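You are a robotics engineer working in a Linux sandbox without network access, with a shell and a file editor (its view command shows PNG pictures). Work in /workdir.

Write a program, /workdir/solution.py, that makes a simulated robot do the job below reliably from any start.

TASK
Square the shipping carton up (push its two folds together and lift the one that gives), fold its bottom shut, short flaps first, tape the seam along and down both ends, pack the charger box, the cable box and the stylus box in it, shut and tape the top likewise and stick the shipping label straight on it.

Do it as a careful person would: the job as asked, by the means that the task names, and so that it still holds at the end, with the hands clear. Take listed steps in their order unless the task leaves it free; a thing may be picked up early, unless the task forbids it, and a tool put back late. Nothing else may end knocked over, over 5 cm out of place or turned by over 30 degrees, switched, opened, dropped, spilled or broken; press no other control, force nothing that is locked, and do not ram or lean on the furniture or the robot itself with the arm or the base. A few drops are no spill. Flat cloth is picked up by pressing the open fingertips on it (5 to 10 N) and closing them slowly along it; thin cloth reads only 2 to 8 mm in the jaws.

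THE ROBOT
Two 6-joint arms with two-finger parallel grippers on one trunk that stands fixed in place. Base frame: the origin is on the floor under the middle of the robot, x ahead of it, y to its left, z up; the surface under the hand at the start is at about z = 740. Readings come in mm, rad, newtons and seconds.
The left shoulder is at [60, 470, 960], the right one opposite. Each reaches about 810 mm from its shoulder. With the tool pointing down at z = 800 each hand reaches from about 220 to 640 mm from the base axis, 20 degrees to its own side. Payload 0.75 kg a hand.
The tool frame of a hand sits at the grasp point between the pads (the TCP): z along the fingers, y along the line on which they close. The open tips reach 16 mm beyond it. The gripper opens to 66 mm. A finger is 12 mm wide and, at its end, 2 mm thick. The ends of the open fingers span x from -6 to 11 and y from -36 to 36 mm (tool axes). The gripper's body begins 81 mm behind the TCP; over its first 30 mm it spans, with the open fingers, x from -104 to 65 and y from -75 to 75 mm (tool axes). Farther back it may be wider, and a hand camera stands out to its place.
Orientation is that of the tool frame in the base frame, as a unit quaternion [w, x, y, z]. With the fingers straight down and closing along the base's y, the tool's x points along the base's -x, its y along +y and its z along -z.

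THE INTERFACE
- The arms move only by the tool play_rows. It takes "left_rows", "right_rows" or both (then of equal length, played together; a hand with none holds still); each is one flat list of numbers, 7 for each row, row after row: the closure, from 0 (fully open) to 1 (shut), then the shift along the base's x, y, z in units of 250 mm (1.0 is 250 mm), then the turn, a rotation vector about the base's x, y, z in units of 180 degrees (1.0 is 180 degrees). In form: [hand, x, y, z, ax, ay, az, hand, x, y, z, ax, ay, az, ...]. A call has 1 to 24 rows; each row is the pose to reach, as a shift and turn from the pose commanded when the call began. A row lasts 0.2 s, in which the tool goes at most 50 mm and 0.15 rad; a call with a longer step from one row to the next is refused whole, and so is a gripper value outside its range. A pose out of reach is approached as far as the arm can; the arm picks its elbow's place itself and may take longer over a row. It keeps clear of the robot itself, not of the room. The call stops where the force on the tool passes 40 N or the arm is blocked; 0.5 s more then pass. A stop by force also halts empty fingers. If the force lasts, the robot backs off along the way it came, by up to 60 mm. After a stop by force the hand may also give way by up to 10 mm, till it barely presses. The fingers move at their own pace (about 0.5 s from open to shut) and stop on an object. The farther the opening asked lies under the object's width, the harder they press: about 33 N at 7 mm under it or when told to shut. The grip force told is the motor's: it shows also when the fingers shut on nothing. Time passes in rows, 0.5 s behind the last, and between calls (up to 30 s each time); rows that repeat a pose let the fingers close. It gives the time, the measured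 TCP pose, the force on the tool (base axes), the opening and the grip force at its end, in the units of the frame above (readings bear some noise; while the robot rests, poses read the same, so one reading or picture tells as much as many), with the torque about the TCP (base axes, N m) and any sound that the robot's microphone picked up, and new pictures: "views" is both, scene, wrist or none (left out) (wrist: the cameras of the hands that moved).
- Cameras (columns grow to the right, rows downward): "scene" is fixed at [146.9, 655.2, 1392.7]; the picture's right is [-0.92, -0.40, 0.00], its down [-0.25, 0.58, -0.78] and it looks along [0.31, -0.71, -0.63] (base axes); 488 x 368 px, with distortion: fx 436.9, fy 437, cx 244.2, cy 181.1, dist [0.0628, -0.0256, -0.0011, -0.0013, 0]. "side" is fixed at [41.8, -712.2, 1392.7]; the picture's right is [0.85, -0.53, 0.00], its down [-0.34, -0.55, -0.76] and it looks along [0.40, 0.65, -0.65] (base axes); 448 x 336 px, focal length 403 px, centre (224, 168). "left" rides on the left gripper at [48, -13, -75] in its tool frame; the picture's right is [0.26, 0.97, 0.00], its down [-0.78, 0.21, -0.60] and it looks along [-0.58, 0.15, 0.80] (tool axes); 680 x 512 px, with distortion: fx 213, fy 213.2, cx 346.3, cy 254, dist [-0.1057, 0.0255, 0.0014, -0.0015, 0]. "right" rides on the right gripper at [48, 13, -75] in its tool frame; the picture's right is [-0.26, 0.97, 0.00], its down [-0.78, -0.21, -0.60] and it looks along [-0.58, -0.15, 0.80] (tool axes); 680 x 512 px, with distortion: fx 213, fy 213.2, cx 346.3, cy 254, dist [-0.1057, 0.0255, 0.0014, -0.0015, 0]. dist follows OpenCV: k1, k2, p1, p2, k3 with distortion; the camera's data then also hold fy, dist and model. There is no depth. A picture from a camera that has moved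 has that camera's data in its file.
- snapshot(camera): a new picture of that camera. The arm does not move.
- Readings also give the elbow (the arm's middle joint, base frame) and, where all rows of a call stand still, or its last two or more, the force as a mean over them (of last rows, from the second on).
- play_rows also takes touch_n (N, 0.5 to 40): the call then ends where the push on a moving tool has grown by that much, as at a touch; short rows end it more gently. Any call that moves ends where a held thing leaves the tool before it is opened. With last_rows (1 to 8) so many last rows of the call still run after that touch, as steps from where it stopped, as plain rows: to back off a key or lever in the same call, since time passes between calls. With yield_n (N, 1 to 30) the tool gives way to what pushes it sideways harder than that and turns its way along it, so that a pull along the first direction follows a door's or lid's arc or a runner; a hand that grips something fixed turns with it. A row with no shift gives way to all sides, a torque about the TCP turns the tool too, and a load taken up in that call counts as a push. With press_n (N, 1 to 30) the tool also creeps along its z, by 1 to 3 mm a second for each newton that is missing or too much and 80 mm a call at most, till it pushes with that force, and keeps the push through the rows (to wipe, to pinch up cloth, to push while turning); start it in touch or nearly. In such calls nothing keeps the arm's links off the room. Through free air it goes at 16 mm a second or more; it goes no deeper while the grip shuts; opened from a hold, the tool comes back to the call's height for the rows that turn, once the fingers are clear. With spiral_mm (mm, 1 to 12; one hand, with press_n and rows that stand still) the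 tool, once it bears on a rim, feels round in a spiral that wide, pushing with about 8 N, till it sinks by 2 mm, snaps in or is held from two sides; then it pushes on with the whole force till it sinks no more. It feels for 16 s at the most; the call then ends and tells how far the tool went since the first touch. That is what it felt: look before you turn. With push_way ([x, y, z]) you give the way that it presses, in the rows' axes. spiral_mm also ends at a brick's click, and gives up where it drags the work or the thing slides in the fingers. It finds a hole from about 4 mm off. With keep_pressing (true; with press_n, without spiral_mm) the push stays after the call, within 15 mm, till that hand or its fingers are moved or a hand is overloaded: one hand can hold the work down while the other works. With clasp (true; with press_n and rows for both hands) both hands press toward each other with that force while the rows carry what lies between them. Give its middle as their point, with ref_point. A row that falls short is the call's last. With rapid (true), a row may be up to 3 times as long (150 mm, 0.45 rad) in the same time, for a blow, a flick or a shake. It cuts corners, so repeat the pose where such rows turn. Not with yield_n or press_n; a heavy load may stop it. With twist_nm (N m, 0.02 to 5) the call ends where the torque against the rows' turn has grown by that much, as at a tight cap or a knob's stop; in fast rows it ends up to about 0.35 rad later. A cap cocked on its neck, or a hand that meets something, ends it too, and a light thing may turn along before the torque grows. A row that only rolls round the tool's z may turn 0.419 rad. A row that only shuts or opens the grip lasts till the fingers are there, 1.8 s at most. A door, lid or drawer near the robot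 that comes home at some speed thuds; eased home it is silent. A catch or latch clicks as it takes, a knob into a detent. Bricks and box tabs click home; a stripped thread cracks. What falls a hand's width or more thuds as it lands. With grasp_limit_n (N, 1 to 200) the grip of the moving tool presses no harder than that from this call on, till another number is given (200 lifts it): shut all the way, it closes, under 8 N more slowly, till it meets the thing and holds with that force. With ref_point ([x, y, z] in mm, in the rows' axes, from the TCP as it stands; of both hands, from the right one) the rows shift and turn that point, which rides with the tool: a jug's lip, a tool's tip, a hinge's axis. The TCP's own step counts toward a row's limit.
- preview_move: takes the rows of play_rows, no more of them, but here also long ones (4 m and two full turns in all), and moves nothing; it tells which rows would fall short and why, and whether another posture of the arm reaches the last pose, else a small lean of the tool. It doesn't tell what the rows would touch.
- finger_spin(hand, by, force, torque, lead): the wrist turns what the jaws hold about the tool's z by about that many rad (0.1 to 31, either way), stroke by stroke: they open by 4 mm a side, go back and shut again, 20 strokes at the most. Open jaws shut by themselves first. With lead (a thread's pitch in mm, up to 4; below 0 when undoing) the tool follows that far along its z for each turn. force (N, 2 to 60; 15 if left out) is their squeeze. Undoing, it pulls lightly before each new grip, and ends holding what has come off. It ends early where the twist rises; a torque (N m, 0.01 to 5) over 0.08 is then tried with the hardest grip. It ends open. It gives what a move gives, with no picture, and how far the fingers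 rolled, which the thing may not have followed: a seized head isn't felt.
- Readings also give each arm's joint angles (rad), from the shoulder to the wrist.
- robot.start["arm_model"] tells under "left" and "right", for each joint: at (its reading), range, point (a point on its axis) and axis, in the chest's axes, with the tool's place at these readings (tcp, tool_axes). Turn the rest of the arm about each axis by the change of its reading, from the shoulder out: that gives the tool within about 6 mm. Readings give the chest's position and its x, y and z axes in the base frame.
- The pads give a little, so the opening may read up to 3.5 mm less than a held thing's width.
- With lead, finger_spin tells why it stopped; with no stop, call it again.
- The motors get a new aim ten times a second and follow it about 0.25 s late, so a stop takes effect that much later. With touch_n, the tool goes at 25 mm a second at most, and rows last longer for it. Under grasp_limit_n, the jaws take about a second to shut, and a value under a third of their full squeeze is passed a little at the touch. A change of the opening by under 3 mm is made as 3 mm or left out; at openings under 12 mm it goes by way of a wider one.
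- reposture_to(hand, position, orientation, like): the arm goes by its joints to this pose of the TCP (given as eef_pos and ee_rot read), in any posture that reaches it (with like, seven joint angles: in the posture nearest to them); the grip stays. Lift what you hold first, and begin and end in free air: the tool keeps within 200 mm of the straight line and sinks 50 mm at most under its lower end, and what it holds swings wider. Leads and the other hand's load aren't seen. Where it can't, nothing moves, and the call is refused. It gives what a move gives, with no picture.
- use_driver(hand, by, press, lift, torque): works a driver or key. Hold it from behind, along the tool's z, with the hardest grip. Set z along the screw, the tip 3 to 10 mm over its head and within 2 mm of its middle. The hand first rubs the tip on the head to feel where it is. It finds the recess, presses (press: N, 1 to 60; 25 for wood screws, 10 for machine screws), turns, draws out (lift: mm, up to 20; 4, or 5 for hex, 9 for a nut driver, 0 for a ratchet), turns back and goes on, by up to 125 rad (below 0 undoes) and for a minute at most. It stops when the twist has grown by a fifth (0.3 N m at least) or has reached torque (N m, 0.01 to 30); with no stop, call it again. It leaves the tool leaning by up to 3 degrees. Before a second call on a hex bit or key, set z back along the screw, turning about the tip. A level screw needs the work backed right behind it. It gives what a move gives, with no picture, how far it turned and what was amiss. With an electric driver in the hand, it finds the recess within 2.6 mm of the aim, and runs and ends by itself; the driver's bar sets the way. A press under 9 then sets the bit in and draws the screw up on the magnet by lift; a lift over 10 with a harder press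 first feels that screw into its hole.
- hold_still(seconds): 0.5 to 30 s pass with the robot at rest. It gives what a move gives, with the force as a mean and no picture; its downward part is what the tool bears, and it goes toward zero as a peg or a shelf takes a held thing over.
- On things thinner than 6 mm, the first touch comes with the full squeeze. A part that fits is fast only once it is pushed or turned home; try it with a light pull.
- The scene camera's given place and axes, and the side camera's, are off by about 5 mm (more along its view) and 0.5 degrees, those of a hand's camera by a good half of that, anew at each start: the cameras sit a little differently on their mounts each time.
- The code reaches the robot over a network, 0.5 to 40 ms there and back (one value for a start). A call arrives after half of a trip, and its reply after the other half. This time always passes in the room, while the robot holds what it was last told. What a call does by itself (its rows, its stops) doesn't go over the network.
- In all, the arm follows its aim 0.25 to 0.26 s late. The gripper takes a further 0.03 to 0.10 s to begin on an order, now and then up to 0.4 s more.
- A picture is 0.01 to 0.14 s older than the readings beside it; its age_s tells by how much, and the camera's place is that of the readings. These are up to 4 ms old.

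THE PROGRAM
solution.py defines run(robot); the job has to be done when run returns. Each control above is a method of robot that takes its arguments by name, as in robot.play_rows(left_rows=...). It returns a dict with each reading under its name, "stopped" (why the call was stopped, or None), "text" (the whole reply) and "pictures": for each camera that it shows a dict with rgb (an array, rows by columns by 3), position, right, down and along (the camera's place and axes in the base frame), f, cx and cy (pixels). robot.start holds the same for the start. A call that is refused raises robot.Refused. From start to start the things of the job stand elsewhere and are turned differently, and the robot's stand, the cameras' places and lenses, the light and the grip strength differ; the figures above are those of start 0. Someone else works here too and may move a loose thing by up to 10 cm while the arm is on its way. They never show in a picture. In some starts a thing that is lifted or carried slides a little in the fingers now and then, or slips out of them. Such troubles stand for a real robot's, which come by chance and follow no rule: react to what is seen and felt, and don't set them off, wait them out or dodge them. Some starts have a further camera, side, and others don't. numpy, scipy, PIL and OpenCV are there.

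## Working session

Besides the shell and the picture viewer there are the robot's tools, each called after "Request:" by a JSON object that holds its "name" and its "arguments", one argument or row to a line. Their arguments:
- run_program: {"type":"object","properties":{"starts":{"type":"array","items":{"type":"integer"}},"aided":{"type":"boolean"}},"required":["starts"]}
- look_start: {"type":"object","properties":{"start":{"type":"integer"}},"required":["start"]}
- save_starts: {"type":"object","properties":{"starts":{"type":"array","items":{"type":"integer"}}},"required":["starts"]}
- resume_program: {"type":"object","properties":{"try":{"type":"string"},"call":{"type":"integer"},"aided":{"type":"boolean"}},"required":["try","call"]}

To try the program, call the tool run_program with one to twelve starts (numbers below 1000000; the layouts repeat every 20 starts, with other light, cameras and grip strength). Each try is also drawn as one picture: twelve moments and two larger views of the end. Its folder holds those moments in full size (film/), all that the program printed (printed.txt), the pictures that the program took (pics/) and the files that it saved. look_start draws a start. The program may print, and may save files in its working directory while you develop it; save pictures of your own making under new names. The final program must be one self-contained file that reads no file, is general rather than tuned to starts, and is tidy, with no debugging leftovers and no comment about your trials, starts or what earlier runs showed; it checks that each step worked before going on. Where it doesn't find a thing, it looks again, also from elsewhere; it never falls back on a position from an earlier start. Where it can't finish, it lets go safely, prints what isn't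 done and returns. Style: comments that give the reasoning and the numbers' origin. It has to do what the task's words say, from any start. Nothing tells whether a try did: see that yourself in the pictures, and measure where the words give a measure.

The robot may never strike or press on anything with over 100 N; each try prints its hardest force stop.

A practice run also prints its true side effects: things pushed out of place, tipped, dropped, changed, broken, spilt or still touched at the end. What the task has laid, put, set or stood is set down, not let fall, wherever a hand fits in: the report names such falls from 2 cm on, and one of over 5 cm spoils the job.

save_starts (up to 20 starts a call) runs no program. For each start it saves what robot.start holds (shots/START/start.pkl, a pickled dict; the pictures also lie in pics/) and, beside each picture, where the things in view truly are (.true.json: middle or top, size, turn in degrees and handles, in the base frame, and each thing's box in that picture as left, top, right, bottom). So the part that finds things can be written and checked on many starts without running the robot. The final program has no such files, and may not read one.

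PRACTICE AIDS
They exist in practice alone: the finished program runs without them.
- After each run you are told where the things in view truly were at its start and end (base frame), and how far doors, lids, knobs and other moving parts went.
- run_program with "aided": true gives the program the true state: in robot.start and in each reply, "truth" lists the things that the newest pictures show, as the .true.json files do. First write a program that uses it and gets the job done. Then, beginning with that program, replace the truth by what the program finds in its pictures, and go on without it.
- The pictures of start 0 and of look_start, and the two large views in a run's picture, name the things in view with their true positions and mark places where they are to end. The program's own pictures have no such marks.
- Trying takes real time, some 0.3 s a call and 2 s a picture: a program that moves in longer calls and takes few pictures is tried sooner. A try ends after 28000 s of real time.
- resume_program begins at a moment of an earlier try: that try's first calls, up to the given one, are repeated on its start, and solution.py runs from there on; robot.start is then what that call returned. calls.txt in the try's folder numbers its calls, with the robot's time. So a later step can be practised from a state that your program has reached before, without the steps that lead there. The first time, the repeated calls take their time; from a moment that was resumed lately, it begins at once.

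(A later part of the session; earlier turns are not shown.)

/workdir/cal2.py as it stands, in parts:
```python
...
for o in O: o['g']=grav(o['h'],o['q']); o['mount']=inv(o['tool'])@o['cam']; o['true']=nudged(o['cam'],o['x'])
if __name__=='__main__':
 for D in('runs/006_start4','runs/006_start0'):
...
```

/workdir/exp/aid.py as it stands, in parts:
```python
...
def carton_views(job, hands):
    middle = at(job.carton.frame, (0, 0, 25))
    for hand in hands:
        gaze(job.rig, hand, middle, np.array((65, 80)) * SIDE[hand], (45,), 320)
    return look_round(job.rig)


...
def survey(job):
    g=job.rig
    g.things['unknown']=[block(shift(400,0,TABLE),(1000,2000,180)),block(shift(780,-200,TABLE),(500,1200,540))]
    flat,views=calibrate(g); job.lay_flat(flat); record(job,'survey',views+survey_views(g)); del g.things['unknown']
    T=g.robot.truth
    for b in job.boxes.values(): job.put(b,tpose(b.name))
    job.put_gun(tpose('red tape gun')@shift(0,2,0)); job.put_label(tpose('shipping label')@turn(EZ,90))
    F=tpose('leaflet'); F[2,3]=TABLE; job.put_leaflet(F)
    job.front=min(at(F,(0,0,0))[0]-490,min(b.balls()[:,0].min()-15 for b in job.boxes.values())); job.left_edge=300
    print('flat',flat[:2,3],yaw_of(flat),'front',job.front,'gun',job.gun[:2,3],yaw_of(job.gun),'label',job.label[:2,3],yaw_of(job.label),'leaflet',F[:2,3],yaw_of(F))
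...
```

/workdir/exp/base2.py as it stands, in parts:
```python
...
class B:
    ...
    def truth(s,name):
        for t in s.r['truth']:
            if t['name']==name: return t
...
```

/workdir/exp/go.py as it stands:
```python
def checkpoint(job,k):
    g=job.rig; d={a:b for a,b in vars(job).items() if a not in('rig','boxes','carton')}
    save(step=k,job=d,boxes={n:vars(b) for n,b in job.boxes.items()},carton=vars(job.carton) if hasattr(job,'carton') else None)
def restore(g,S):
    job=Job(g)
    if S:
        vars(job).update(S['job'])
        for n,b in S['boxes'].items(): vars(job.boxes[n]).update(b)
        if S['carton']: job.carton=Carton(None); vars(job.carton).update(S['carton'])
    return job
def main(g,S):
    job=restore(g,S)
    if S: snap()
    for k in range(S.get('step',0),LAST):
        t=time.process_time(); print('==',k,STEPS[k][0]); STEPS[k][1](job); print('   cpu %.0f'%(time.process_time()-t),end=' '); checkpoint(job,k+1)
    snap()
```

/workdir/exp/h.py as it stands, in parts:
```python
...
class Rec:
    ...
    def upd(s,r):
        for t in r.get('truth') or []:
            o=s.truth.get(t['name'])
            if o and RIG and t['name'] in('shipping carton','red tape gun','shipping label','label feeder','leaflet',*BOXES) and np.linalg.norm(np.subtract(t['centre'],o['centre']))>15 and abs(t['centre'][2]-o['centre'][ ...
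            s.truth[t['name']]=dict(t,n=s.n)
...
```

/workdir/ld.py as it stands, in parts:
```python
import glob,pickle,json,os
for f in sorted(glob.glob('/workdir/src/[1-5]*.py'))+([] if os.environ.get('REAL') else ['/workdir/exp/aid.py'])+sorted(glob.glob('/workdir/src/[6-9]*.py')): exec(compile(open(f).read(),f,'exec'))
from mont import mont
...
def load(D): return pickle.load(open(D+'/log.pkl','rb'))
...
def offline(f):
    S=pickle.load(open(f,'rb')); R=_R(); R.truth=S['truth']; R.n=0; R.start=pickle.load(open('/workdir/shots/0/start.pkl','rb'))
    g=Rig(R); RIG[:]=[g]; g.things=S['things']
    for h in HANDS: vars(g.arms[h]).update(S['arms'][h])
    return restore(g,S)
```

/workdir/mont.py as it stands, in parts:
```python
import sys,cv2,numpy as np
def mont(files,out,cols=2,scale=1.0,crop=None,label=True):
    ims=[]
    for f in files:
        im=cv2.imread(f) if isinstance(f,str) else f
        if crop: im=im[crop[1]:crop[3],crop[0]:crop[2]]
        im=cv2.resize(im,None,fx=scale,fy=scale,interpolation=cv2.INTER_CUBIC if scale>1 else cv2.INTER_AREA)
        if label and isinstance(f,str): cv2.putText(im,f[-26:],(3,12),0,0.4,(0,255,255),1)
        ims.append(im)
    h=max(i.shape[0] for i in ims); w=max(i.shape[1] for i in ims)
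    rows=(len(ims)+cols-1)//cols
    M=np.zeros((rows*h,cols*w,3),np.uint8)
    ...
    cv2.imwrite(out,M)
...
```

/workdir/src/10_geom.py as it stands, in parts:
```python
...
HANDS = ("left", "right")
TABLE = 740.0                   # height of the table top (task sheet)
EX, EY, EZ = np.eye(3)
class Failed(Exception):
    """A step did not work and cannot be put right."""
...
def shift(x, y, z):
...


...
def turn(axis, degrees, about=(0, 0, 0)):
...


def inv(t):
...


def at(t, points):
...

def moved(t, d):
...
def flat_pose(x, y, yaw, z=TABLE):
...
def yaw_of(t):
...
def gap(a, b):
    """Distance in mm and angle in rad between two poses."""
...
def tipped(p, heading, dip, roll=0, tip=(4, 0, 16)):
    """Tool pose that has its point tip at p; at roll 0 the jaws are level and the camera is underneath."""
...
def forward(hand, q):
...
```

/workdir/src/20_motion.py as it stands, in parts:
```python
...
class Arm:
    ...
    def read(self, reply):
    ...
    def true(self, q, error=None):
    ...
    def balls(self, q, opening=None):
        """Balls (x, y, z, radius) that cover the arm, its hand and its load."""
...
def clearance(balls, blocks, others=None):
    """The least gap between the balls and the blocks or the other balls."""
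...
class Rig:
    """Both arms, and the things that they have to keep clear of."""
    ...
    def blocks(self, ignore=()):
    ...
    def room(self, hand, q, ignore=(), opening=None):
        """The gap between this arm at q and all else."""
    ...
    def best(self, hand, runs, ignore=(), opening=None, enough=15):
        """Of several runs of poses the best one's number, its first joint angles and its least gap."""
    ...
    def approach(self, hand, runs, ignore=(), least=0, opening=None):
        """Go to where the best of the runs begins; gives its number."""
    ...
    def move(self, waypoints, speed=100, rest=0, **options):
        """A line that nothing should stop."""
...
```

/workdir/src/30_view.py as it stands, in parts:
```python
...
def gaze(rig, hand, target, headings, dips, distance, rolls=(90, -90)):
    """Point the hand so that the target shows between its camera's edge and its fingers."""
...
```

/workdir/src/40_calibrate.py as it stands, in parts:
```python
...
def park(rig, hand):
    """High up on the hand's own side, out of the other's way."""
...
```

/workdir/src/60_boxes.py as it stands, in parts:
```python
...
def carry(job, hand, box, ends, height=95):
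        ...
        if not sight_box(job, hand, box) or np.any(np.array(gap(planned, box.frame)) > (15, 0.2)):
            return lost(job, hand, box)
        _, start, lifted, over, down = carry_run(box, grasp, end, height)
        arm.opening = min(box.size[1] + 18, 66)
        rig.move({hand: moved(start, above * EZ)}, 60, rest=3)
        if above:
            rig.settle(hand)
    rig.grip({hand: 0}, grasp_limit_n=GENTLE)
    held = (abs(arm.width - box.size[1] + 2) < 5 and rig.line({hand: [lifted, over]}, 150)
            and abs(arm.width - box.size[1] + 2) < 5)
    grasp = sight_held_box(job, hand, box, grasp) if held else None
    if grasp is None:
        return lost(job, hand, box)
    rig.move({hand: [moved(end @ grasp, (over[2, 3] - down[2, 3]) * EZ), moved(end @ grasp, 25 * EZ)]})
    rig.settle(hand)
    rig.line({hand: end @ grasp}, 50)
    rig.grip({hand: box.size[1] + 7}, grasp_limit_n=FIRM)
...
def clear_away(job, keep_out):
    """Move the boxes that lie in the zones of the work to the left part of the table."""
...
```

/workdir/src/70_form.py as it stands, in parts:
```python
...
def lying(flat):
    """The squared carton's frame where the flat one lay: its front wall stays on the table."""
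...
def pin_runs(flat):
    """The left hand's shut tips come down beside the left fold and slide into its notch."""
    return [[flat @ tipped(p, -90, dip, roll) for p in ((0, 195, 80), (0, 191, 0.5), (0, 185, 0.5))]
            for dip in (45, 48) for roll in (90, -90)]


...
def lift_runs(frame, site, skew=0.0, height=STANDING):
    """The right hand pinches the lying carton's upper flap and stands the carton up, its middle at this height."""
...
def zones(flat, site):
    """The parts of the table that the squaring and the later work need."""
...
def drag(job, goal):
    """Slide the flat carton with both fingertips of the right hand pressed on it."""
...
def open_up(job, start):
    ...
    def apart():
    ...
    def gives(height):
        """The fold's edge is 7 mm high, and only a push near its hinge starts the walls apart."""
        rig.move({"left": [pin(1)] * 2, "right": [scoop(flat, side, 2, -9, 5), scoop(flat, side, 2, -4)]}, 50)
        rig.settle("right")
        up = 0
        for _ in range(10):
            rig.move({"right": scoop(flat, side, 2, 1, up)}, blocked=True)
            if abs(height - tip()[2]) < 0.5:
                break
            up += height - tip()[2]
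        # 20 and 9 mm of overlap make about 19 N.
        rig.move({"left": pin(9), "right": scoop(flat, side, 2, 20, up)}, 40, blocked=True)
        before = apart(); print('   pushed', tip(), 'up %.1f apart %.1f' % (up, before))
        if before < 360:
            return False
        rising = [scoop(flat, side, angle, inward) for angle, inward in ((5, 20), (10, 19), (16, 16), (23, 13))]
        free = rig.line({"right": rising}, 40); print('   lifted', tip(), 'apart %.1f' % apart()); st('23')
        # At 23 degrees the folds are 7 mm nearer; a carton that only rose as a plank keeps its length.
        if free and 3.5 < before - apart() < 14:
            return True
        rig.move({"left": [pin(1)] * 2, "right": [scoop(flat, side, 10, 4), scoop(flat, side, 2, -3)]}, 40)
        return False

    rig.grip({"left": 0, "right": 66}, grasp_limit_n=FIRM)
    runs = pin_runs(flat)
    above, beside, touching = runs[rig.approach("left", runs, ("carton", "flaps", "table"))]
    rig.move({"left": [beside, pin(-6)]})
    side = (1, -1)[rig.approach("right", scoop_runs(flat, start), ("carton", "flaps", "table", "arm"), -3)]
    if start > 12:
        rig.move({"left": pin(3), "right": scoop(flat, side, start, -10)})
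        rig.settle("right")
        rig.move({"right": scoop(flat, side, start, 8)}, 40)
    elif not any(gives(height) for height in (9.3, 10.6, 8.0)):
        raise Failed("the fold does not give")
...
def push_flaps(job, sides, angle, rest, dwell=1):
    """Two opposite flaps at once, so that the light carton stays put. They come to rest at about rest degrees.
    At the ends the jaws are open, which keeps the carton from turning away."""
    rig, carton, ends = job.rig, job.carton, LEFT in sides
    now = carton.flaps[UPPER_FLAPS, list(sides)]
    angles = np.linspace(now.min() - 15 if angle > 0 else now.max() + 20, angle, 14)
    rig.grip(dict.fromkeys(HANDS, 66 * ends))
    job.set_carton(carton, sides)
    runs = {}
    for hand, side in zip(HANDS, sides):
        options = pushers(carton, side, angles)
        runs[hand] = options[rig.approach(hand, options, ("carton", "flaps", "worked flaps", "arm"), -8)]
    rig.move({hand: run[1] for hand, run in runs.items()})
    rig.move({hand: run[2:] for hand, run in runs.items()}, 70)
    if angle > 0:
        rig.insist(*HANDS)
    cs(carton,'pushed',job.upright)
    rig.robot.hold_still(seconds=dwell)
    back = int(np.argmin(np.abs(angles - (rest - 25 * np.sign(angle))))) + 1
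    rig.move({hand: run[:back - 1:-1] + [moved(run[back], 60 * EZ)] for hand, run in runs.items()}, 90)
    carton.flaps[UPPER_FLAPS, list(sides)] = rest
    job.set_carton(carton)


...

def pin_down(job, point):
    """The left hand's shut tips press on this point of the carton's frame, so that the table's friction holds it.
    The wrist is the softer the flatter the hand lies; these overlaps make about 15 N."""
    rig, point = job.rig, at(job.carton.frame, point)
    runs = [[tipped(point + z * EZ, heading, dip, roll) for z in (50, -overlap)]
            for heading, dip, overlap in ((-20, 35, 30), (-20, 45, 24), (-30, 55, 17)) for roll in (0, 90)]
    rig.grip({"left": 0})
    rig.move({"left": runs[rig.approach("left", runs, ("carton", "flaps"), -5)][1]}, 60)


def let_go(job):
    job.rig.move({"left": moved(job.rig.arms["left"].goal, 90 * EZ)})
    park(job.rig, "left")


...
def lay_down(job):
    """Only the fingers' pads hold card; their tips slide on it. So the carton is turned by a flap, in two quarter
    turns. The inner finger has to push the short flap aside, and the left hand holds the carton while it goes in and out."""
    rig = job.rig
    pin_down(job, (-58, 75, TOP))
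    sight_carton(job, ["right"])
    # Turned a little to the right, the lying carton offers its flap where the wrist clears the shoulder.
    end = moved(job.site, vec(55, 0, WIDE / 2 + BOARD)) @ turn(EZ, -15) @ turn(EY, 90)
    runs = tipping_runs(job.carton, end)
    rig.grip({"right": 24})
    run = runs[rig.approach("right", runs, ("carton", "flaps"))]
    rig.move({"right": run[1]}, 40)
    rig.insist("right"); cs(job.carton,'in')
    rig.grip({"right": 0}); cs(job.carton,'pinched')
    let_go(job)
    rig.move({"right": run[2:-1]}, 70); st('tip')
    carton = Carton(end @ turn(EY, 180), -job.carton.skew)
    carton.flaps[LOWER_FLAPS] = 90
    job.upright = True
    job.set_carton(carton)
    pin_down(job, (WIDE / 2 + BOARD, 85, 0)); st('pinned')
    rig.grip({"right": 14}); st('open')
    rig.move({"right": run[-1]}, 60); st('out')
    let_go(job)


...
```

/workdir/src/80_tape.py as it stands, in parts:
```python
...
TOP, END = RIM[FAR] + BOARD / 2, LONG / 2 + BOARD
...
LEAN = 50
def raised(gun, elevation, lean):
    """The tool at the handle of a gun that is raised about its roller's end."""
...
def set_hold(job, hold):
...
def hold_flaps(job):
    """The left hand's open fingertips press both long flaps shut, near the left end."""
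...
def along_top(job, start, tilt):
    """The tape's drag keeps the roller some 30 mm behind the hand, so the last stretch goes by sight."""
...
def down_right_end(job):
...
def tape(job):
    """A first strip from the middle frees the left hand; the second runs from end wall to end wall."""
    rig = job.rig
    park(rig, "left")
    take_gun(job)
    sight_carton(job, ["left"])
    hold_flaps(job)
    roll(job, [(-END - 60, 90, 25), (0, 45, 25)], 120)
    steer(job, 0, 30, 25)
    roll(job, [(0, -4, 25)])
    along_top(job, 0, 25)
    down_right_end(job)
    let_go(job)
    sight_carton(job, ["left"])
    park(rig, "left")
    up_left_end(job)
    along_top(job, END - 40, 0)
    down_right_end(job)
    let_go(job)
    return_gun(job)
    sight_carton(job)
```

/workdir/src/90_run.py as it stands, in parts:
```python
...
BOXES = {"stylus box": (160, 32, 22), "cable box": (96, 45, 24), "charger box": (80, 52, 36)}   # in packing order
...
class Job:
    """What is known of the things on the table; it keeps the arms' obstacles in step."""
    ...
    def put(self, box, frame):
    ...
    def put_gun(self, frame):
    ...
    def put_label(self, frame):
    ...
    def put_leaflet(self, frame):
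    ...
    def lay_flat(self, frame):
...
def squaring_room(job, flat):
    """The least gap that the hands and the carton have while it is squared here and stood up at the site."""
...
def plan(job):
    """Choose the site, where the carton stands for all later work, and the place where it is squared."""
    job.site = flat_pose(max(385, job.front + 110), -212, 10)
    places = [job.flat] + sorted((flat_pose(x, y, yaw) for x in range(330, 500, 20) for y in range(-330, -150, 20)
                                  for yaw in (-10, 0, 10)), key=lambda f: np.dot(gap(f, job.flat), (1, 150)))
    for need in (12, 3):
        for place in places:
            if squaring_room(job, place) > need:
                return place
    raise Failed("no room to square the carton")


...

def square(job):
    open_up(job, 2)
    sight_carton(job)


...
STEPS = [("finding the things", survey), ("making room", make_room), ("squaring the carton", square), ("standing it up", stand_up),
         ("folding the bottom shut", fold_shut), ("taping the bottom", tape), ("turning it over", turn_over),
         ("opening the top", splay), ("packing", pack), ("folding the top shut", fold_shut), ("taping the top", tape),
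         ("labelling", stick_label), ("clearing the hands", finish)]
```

```bash
cd /workdir
cat > mock.py <<'E'
"offline kinematic dry run: python3 mock.py [layouts]"
import glob,pickle,json,sys,time,io,contextlib,traceback
src=''.join(open(f).read() for f in sorted(glob.glob('/workdir/src/[1-4]*.py'))+['/workdir/exp/aid.py']+sorted(glob.glob('/workdir/src/[6-9]*.py')))
src=src.replace('if before < 360:','if False:').replace('if free and 3.5 < before - apart() < 14:','if True:').replace('abs(arm.width - box.size[1] + 2) < 5','True')
open('/tmp/mocksrc.py','w').write(src); exec(compile(src,'/tmp/mocksrc.py','exec'))
np.set_printoptions(precision=1,suppress=True,linewidth=200)
def things(s):
    T={}
    for f in glob.glob(f'/workdir/shots/{s}/pics/*.true.json'):
        for t in json.load(open(f))['things']: T[t['name']]=t
    return T
class Bot:
    n=0
    def hold_still(s,**k): pass
def send(self,commands,rest=0,**o):
    self.robot.n+=1
    for h in commands:
        a=self.arms[h]; a.joints=a.q; a.reading=forward(h,a.q); a.width=a.opening
        r=self.room(h,a.q,('carton','flaps','worked flaps','table','gun','label','feeder',*BOXES))
        if r<WORST[0]: WORST[:]=r,h,traceback.extract_stack()[-4:-1][0].name
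    self.reply={'stopped':None,'heard':'rip snap'}; return True
def reposture(self,h,q):
    a=self.arms[h]; a.joints=a.q=q; a.reading=forward(h,q); return True
Rig.send=send; Rig.reposture=reposture; Rig.settle=lambda *a,**k:None
WORST=[99]
nop=lambda *a,**k:None
st=cs=watch_gun=watch_label=look_round=look=record=sight_gun=sight_held_label=nop
def tp(T,n): t=T[n]; return flat_pose(t['centre'][0],t['centre'][1],t['yaw'],t['centre'][2])
def sight_box(*a): return True
def sight_held_box(job,hand,box,grasp): return grasp
def sight_flat(job): park(job.rig,'left'); gaze(job.rig,'right',job.flat[:3,3],(0,20),(80,),330,(0,180))
def sight_carton(job,hands=HANDS): carton_views(job,hands)
def sight_hold(job):
    l=LEAN-8*job.upright+DL; set_hold(job,inv(raised(np.eye(4),90,l))@turn(EY,90,(150,0,-29)))
def sight_label(job,move=True):
    if move: gaze(job.rig,'left',job.label[:3,3],(-20,-50),(65,),170,(0,180,90,-90))
DL=0
def setup(s):
    T=things(s); R=Bot(); R.start=pickle.load(open(f'/workdir/shots/{s}/start.pkl','rb')); g=Rig(R); job=Job(g)
    F=tp(T,'shipping carton')@turn(EZ,90)@shift(0,-74,0); F[2,3]=TABLE; job.lay_flat(F)
    for b in job.boxes.values(): job.put(b,tp(T,b.name))
    job.put_gun(tp(T,'red tape gun')@shift(0,2,0)); job.put_label(tp(T,'shipping label')@turn(EZ,90))
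    F=tp(T,'leaflet'); F[2,3]=TABLE; job.put_leaflet(F)
    job.front=min(F[0,3]-490,min(b.balls()[:,0].min()-15 for b in job.boxes.values())); job.left_edge=300
    for h in HANDS: park(g,h)
    return job
if __name__=='__main__':
  for s in map(int,sys.argv[1:]) if sys.argv[1:] else range(20):
    out=io.StringIO(); t=time.time(); msg='ok'; W=[]
    with contextlib.redirect_stdout(out):
        try:
            job=setup(s)
            for name,f in STEPS[1:]:
                WORST[:]=[99]; print('==',name); f(job)
                if WORST[0]<8: W.append('%s %.0f %s %s'%(name,*WORST))
        except Exception as e: msg='%s: %r in %s'%(name,e,[f.name for f in traceback.extract_tb(e.__traceback__)][1:]); traceback.print_exc(file=sys.stdout)
    open('/tmp/mock%d.txt'%s,'w').write(out.getvalue())
    print(s,'%.0fs'%(time.time()-t),msg,W,flush=True)
E
python3 - <<'E'
import re
p='/workdir/src/70_form.py'; s=open(p).read()
s=s.replace('''def pin_down(job, point):''','''def pin_down(job, point, headings=(-25, -45, -65)):''')
s=s.replace('''            for heading, dip, overlap in ((-20, 35, 30), (-20, 45, 24), (-30, 55, 17)) for roll in (0, 90)]''','''            for heading in headings for dip, overlap in ((35, 30), (45, 24), (55, 17)) for roll in (0, 90)]''')
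open(p,'w').write(s)
p='/workdir/src/80_tape.py'; s=open(p).read()
s=s.replace("    pin_down(job, (-58, 75, TOP))\n    for twist","    pin_down(job, (-58, 75, TOP), (-20, -30))\n    for twist")
s=s.replace('''    along_top(job, END - 40, 0)
    down_right_end(job)''','''    along_top(job, END - 40, 0)
    lift_off(job)
    hold_flaps(job)
    down_right_end(job)''')
open(p,'w').write(s)
p='/workdir/src/70_form.py'; s=open(p).read()
s=s.replace('''def let_go(job):
    job.rig.move({"left": moved(job.rig.arms["left"].goal, 90 * EZ)})
''','''def lift_off(job):
    job.rig.move({"left": moved(job.rig.arms["left"].goal, 90 * EZ)})


def let_go(job):
    lift_off(job)
''')
open(p,'w').write(s)
E
(python3 mock.py 0 1 2 3 4 5 6 7 8 9 > /tmp/m1.txt 2>&1 &) ; OMP_NUM_THREADS=1 timeout 550 python3 mock.py 10 11 12 13 14 15 16 17 18 19; sleep 5; cat /tmp/m1.txt
```

```text
Traceback (most recent call last):
  File "/workdir/mock.py", line 52, in <module>
    job=setup(s)
  File "/workdir/mock.py", line 42, in setup
    job.put_gun(tp(T,'red tape gun')@shift(0,2,0)); job.put_label(tp(T,'shipping label')@turn(EZ,90))
                ~~^^^^^^^^^^^^^^^^^^
  File "/workdir/mock.py", line 28, in tp
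    def tp(T,n): t=T[n]; return flat_pose(t['centre'][0],t['centre'][1],t['yaw'],t['centre'][2])
                   ~^^^
KeyError: 'red tape gun'

During handling of the above exception, another exception occurred:

Traceback (most recent call last):
  File "/workdir/mock.py", line 56, in <module>
    except Exception as e: msg='%s: %r in %s'%(name,e,[f.name for f in traceback.extract_tb(e.__traceback__)][1:]); traceback.print_exc(file=sys.stdout)
                                               ^^^^
NameError: name 'name' is not definedTraceback (most recent call last):
  File "/workdir/mock.py", line 52, in <module>
    job=setup(s)
  File "/workdir/mock.py", line 42, in setup
    job.put_gun(tp(T,'red tape gun')@shift(0,2,0)); job.put_label(tp(T,'shipping label')@turn(EZ,90))
                ~~^^^^^^^^^^^^^^^^^^
  File "/workdir/mock.py", line 28, in tp
    def tp(T,n): t=T[n]; return flat_pose(t['centre'][0],t['centre'][1],t['yaw'],t['centre'][2])
                   ~^^^
KeyError: 'red tape gun'

During handling of the above exception, another exception occurred:

Traceback (most recent call last):
  File "/workdir/mock.py", line 56, in <module>
    except Exception as e: msg='%s: %r in %s'%(name,e,[f.name for f in traceback.extract_tb(e.__traceback__)][1:]); traceback.print_exc(file=sys.stdout)
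                                               ^^^^
NameError: name 'name' is not defined
```

```bash
cd /workdir; python3 - <<'E'
import glob,json
for s in range(20):
    T={}
    for f in glob.glob(f'/workdir/shots/{s}/pics/*.true.json'):
        for t in json.load(open(f))['things']: T[t['name']]=t
    f=lambda n: '%4d %4d %4d'%(*T[n]['centre'][:2],T[n]['yaw']) if n in T else '   -    -    -'
    print('%2d'%s,'|'.join(f(n) for n in('shipping carton','red tape gun','leaflet','shipping label','stylus box','cable box','charger box')))
E
```

```text
 0  375 -110  -92|   -    -    -|   -    -    -| 585  111  -67| 281  178  -80| 403   78  -49| 419  226   76
 1  321 -224  -91|   -    -    -|   -    -    -| 526   45 -124| 251   68  -93| 455  173    0| 348  -23 -114
 2  378 -210  -86|   -    -    -|   -    -    -| 485   95  -90| 270   75  -88| 337   87  107| 513  -29 -168
 3    -    -    -|   -    -    -|   -    -    -| 624   64  -88| 392  132 -102| 555  233   54| 494   -3  -95
 4  375 -175  -90|   -    -    -|   -    -    -| 485   95  -90| 252  113  -85| 392  135  107| 357    4 -106
 5  434 -181  -67| 422 -557    7|   -    -    -| 597   64  -62| 314   58 -107| 444  169   11| 431   33  176
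 6    -    -    -| 499 -686   10|   -    -    -| 585   -5  -90| 425   32  161| 495  139   20| 461 -119 -162
 7  408 -272  -75| 422 -658   -8|   -    -    -| 488  -12  -98| 291   17 -175| 328  116    4| 394  -89  -90
 8  317 -161  -65|   -    -    -| 633 -243  -88| 470   54  -70| 270  110   10| 230  209  -72| 313   25  -87
 9  344 -239  -96|   -    -    -| 635 -385  -94| 423   35  -84| 287  109  143| 536 -108 -172| 281  -62  -86
10  421 -165  -53|   -    -    -| 782 -228  -91| 562   55  -85| 340   28 -165| 607  -70  -26| 355  132  119
11  300 -242  -78| 486 -602   17| 622 -259  -92| 335   88  -89| 412  -20 -176| 262  247  175| 264  -54  162
12  455 -258 -100|   -    -    -|   -    -    -| 535   45  -90| 320   25  -88| 408  142  101| 434  -39 -106
13  425 -175  -90|   -    -    -|   -    -    -| 535   95  -90| 329  128  106| 434  150  140| 427   10   13
14  424  -91  -92|   -    -    -| 704 -155 -108| 526  179 -107| 258  123  -97| 357  255   98| 356   84   37
15  395 -259 -108|   -    -    -|   -    -    -| 435   45  -90| 220   25  -88| 320  160  -34| 386  -58   -7
16  495 -277  -98|   -    -    -|   -    -    -| 574   62  -90| 371  -53  102| 423   98 -126| 495  -84  -64
17  475 -275  -90|   -    -    -|   -    -    -| 585   -5  -90| 415   30  174| 446  138  -80| 454 -111  -21
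18  475 -175  -90| 499 -586   10| 824 -250  -90| 585   95  -90| 370   75  -88| 455  112  122| 477   -3  -59
19  401 -132  -90|   -    -    -|   -    -    -| 523  117  -60| 257   96  -95| 375  262  -33| 370   62 -165
```

```bash
cd /workdir; cat lay.py; ls runs | sed 's/.*_//' | sort | uniq -c; ls shots | tr '\n' ' '; ls; cat runs/077_start9/printed.txt | head -30
```

```text
from ld import *
ims=[]
for s in range(20):
    T=things(s); im=np.full((235,400,3),255,np.uint8); k=.3
    px=lambda p: np.int32(np.c_[(520-p[:,1])*k,(790-p[:,0])*k])
    def rect(F,sx,sy,c,cx=0,cy=0): cv2.polylines(im,[px(at(F,[(cx+a*sx/2,cy+b*sy/2,0) for a,b in((1,1),(1,-1),(-1,-1),(-1,1))]))],True,c,1)
    P=lambda n: flat_pose(*T[n]['centre'][:2],T[n]['yaw'])
    for v in range(-700,600,100): cv2.polylines(im,[px(np.array([[0,v],[800,v]]))],0,(235,235,235) if v else (170,170,170))
    for v in range(100,800,100): cv2.polylines(im,[px(np.array([[v,-900],[v,600]]))],0,(235,235,235))
    rect(flat_pose(0,0,0),350,1240,(90,90,90))
    for h in HANDS: cv2.circle(im,tuple(px(shoulder(h)[None])[0].tolist()),int(590*k),(200,230,200))
    if 'shipping carton' in T: F=P('shipping carton')@turn(EZ,90)@shift(0,-75,0); rect(F,254,370,(0,120,200))
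    else: t=T['shipping carton inside']; rect(flat_pose(*t['top'][:2],t['yaw']+90)@shift(44,-75,0),254,370,(0,120,200))
    for n,c in(('charger box',(120,120,120)),('cable box',(255,0,0)),('stylus box',(0,0,0)),('label feeder',(120,0,120)),('shipping label',(200,0,200)),('leaflet',(0,150,0))):
        if n in T: rect(P(n),*T[n]['size'][:2],c)
    if 'red tape gun' in T: G=P('red tape gun'); rect(G,107,107,(0,0,255),38,10); rect(G,307,23,(0,0,255),0,-17)
    cv2.putText(im,str(s),(2,14),0,.5,(0,0,0),1); cv2.rectangle(im,(0,0),(399,234),(0,0,0)); ims.append(im)
cv2.imwrite('v/a.png',np.vstack([np.hstack(ims[i:i+4]) for i in range(0,20,4)]))
      3 start0
     31 start13
     39 start14
      2 start18
      1 start19
      1 start4
      1 start8
      1 start9
0 1 10 11 12 13 14 15 16 17 18 19 2 3 4 5 6 7 8 9 NOTES.md
cal1.pkl
cal1.py
cal2.py
dev.py
exp
go
lay.py
ld.py
mk.sh
mock.py
mont.py
o
pics
pv
runs
shots
solution.py
src
st14.pkl
start0
tr.py
v
EXC
```

```bash
cd /workdir; cat > /tmp/a.py <<'E'
import sys; sys.path.insert(0,'/workdir')
from ld import *
job=offline('runs/077_start9/state_75.pkl'); rig=job.rig
job.site = flat_pose(max(385, job.front + 110), -212, 10)
skip=("carton", "table", "arm", *BOXES)
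for x,y,yaw in((332,-317,-6),(350,-250,0),(370,-210,0),(390,-210,0),(390,-170,0),(370,-170,10),(410,-190,10),(390,-250,-10),(390,-290,0)):
    flat=flat_pose(x,y,yaw)
    corners = [(x, y, 10) for x in (-117, 0, 117) for y in (-175, -60, 60, 175)] + [(x, y, z) for x in (-117, 117) for y in (-35, 100, 185, 280) for z in (60, 110, 150)]
    room = clearance(np.c_[at(flat, corners), np.full(len(corners), 10)], rig.blocks(skip))
    print(x,y,yaw,round(room),[np.round(rig.best(hand, runs(flat), skip, opening)[2]) for hand, runs, opening in (("left", pin_runs, 0), ("right", scoop_runs, 66),("right", lambda f: lift_runs(lying(f), job.site), 24))])
print(job.rig.robot.truth['label feeder'])
E
python3 /tmp/a.py
```

```text
332 -317 -6 21 [np.float64(-11.0), np.float64(6.0), np.float64(9.0)]
350 -250 0 -25 [np.float64(-18.0), np.float64(41.0), np.float64(9.0)]
370 -210 0 -25 [np.float64(-20.0), np.float64(72.0), np.float64(9.0)]
390 -210 0 -8 [np.float64(-33.0), np.float64(68.0), np.float64(9.0)]
390 -170 0 -15 [np.float64(-25.0), np.float64(63.0), np.float64(9.0)]
370 -170 10 -25 [np.float64(-4.0), np.float64(61.0), np.float64(9.0)]
410 -190 10 -25 [np.float64(-19.0), np.float64(22.0), np.float64(9.0)]
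390 -250 -10 24 [np.float64(-52.0), np.float64(44.0), np.float64(9.0)]
390 -290 0 -16 [np.float64(-21.0), np.float64(14.0), np.float64(9.0)]
{'name': 'label feeder', 'centre': [449.0, 38.0, 777.0], 'size': [120.0, 118.0, 75.0], 'yaw': -84.0, 'tilt': 0, 'foot_top_z': [740.0, 815.0], 'n': 69}
```

```bash
cd /workdir; cat > /tmp/a.py <<'E'
import sys; sys.path.insert(0,'/workdir')
from ld import *
job=offline('runs/077_start9/state_75.pkl'); rig=job.rig
job.site = flat_pose(max(385, job.front + 110), -212, 10)
skip=("carton", "table", "arm", *BOXES)
def pin_runs(flat):
    return [[flat @ tipped(p, heading, dip, roll) for p in ((0, 195, 80), (0, 191, 0.5), (0, 185, 0.5))]
            for heading in (-90,-70,-110) for dip in (45, 50) for roll in (90, -90)]
R=[]
for x,y,yaw in itertools.product(range(300,420,20),range(-380,-200,30),(-10,0,10,20,30)):
    flat=flat_pose(x,y,yaw)
    corners = [(x, y, 10) for x in (-117, 0, 117) for y in (-175, -60, 60, 175)] + [(x, y, z) for x in (-117, 117) for y in (-35, 100, 185, 280) for z in (60, 110, 150)]
    room = clearance(np.c_[at(flat, corners), np.full(len(corners), 10)], rig.blocks(skip))
    if room<0: continue
    r=[rig.best(hand, runs(flat), skip, opening) for hand, runs, opening in (("left", pin_runs, 0), ("right", scoop_runs, 66),("right", lambda f: lift_runs(lying(f), job.site), 24))]
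    R.append((round(min(room,*[a[2] for a in r]),1),x,y,yaw,round(room),[(a[0],round(a[2])) if a[1] is not None else None for a in r]))
for r in sorted(R,reverse=True)[:15]: print(r)
E
python3 /tmp/a.py
```

```text
(np.float64(7.4), 320, -320, -10, 14, [(6, 7), (0, 16), (5, 9)])
(np.float64(3.5), 320, -350, -10, 3, [(4, 30), (0, 5), (5, 9)])
(np.float64(1.4), 340, -320, -10, 34, [(6, 1), (0, 7), (5, 9)])
(np.float64(1.3), 320, -320, 0, 6, [(2, 23), (0, 1), (5, 9)])
(np.float64(-0.9), 340, -320, 0, 8, [(6, 19), (0, -1), (5, 9)])
(np.float64(-2.6), 360, -320, 0, 10, [(6, 6), (0, -3), (5, 9)])
(np.float64(-3.6), 380, -320, 0, 12, [(6, -3), (0, -4), (5, 9)])
(np.float64(-6.3), 400, -320, 0, 4, [(6, -4), (0, -6), (5, 9)])
(np.float64(-7.5), 320, -290, -10, 6, [(7, -8), (0, 27), (5, 9)])
(np.float64(-12.2), 340, -350, -10, 10, [(4, 17), (0, -12), (5, 9)])
(np.float64(-16.1), 360, -320, -10, 37, [(4, -16), (0, 4), (5, 9)])
(np.float64(-16.5), 380, -320, -10, 18, [(6, -17), (0, 2), (5, 9)])
(np.float64(-17.9), 340, -290, -10, 8, [(5, -18), (0, 24), (5, 9)])
(np.float64(-19.4), 360, -290, -10, 11, [(5, -19), (0, 22), (5, 9)])
(np.float64(-19.5), 400, -230, 0, 0, [(5, -19), (0, 51), (5, 9)])
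```

```bash
cd /workdir; python3 - <<'E'
p='/workdir/src/70_form.py'; s=open(p).read()
s=s.replace('''    return [[flat @ tipped(p, -90, dip, roll) for p in ((0, 195, 80), (0, 191, 0.5), (0, 185, 0.5))]
            for dip in (45, 48) for roll in (90, -90)]''','''    return [[flat @ tipped(p, heading, dip, roll) for p in ((0, 195, 80), (0, 191, 0.5), (0, 185, 0.5))]
            for heading in (-90, -70, -110) for dip in (45, 49) for roll in (90, -90)]''')
s=s.replace('''    above, beside, touching = runs[rig.approach("left", runs, ("carton", "flaps", "table"))]''','''    above, beside, touching = runs[rig.approach("left", runs, ("carton", "flaps", "table"), -3)]''')
open(p,'w').write(s)
p='/workdir/src/90_run.py'; s=open(p).read()
a=s.index('    places = [job.flat] + sorted('); b=s.index('def square(job)')
s=s[:a]+'''    places = [job.flat] + sorted((flat_pose(x, y, yaw) for x in range(300, 500, 20) for y in range(-350, -150, 20)
                                  for yaw in (-10, 0, 10)), key=lambda f: np.dot(gap(f, job.flat), (1, 150)))
    best = (-3, None)
    for place in places:
        best = max(best, (squaring_room(job, place), place), key=lambda b: b[0])
        if best[0] > 6:
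            break
    if best[1] is None:
        raise Failed("no room to square the carton")
    return best


def make_room(job):
    room, place = plan(job)
    print('site', job.site[:2, 3], 'flat', job.flat[:2, 3], yaw_of(job.flat), 'place', place[:2, 3], yaw_of(place), room)
    clear_away(job, zones(place, job.site) + zones(job.flat, job.site)[:1])
    for _ in range(4):
        sight_flat(job)
        if squaring_room(job, job.flat) > min(room - 4, 2):
            return clear_away(job, zones(job.flat, job.site))
        park(job.rig, "left")
        drag(job, place)
    raise Failed("the flat carton did not come to its place")


'''+s[b:]
open(p,'w').write(s)
p='/workdir/mock.py'; s=open(p).read()
s=s.replace('''    return T
class Bot''','''    for f in glob.glob(f'/workdir/runs/*_start{s}/state_[0-9][0-9].pkl'):
        S=pickle.load(open(f,'rb'))
        if S.get('step')==1: T.update(S['truth'])
    return T
class Bot''')
s=s.replace("msg='ok';","msg='ok'; name='setup';")
open(p,'w').write(s)
E
timeout 550 python3 mock.py 0 9 8 11 18 13
```

```text
0 9s labelling: Failed("a move lies out of the arm's reach") in ['stick_label', 'move', 'line'] ['standing it up 8 right move']
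9 11s labelling: Failed('the left hand has no room') in ['stick_label', 'approach'] ['making room 7 right carry', 'standing it up 8 right move', 'taping the bottom 3 right move', 'packing 3 right move', 'taping the top -3 right move']
8 0s setup: KeyError('red tape gun') in ['setup', 'tp'] []
11 0s making room: Failed('the stylus box cannot be put aside') in ['make_room', 'clear_away', 'hand_over', 'put_aside'] []
18 4s turning it over: Failed('the right hand has no room') in ['turn_over', 'stand_up', 'approach'] []
13 9s labelling: Failed("a move lies out of the arm's reach") in ['stick_label', 'move', 'line'] ['standing it up 8 right move']
```

```bash
cd /workdir; ./go 1
```

```text
(no output)
```

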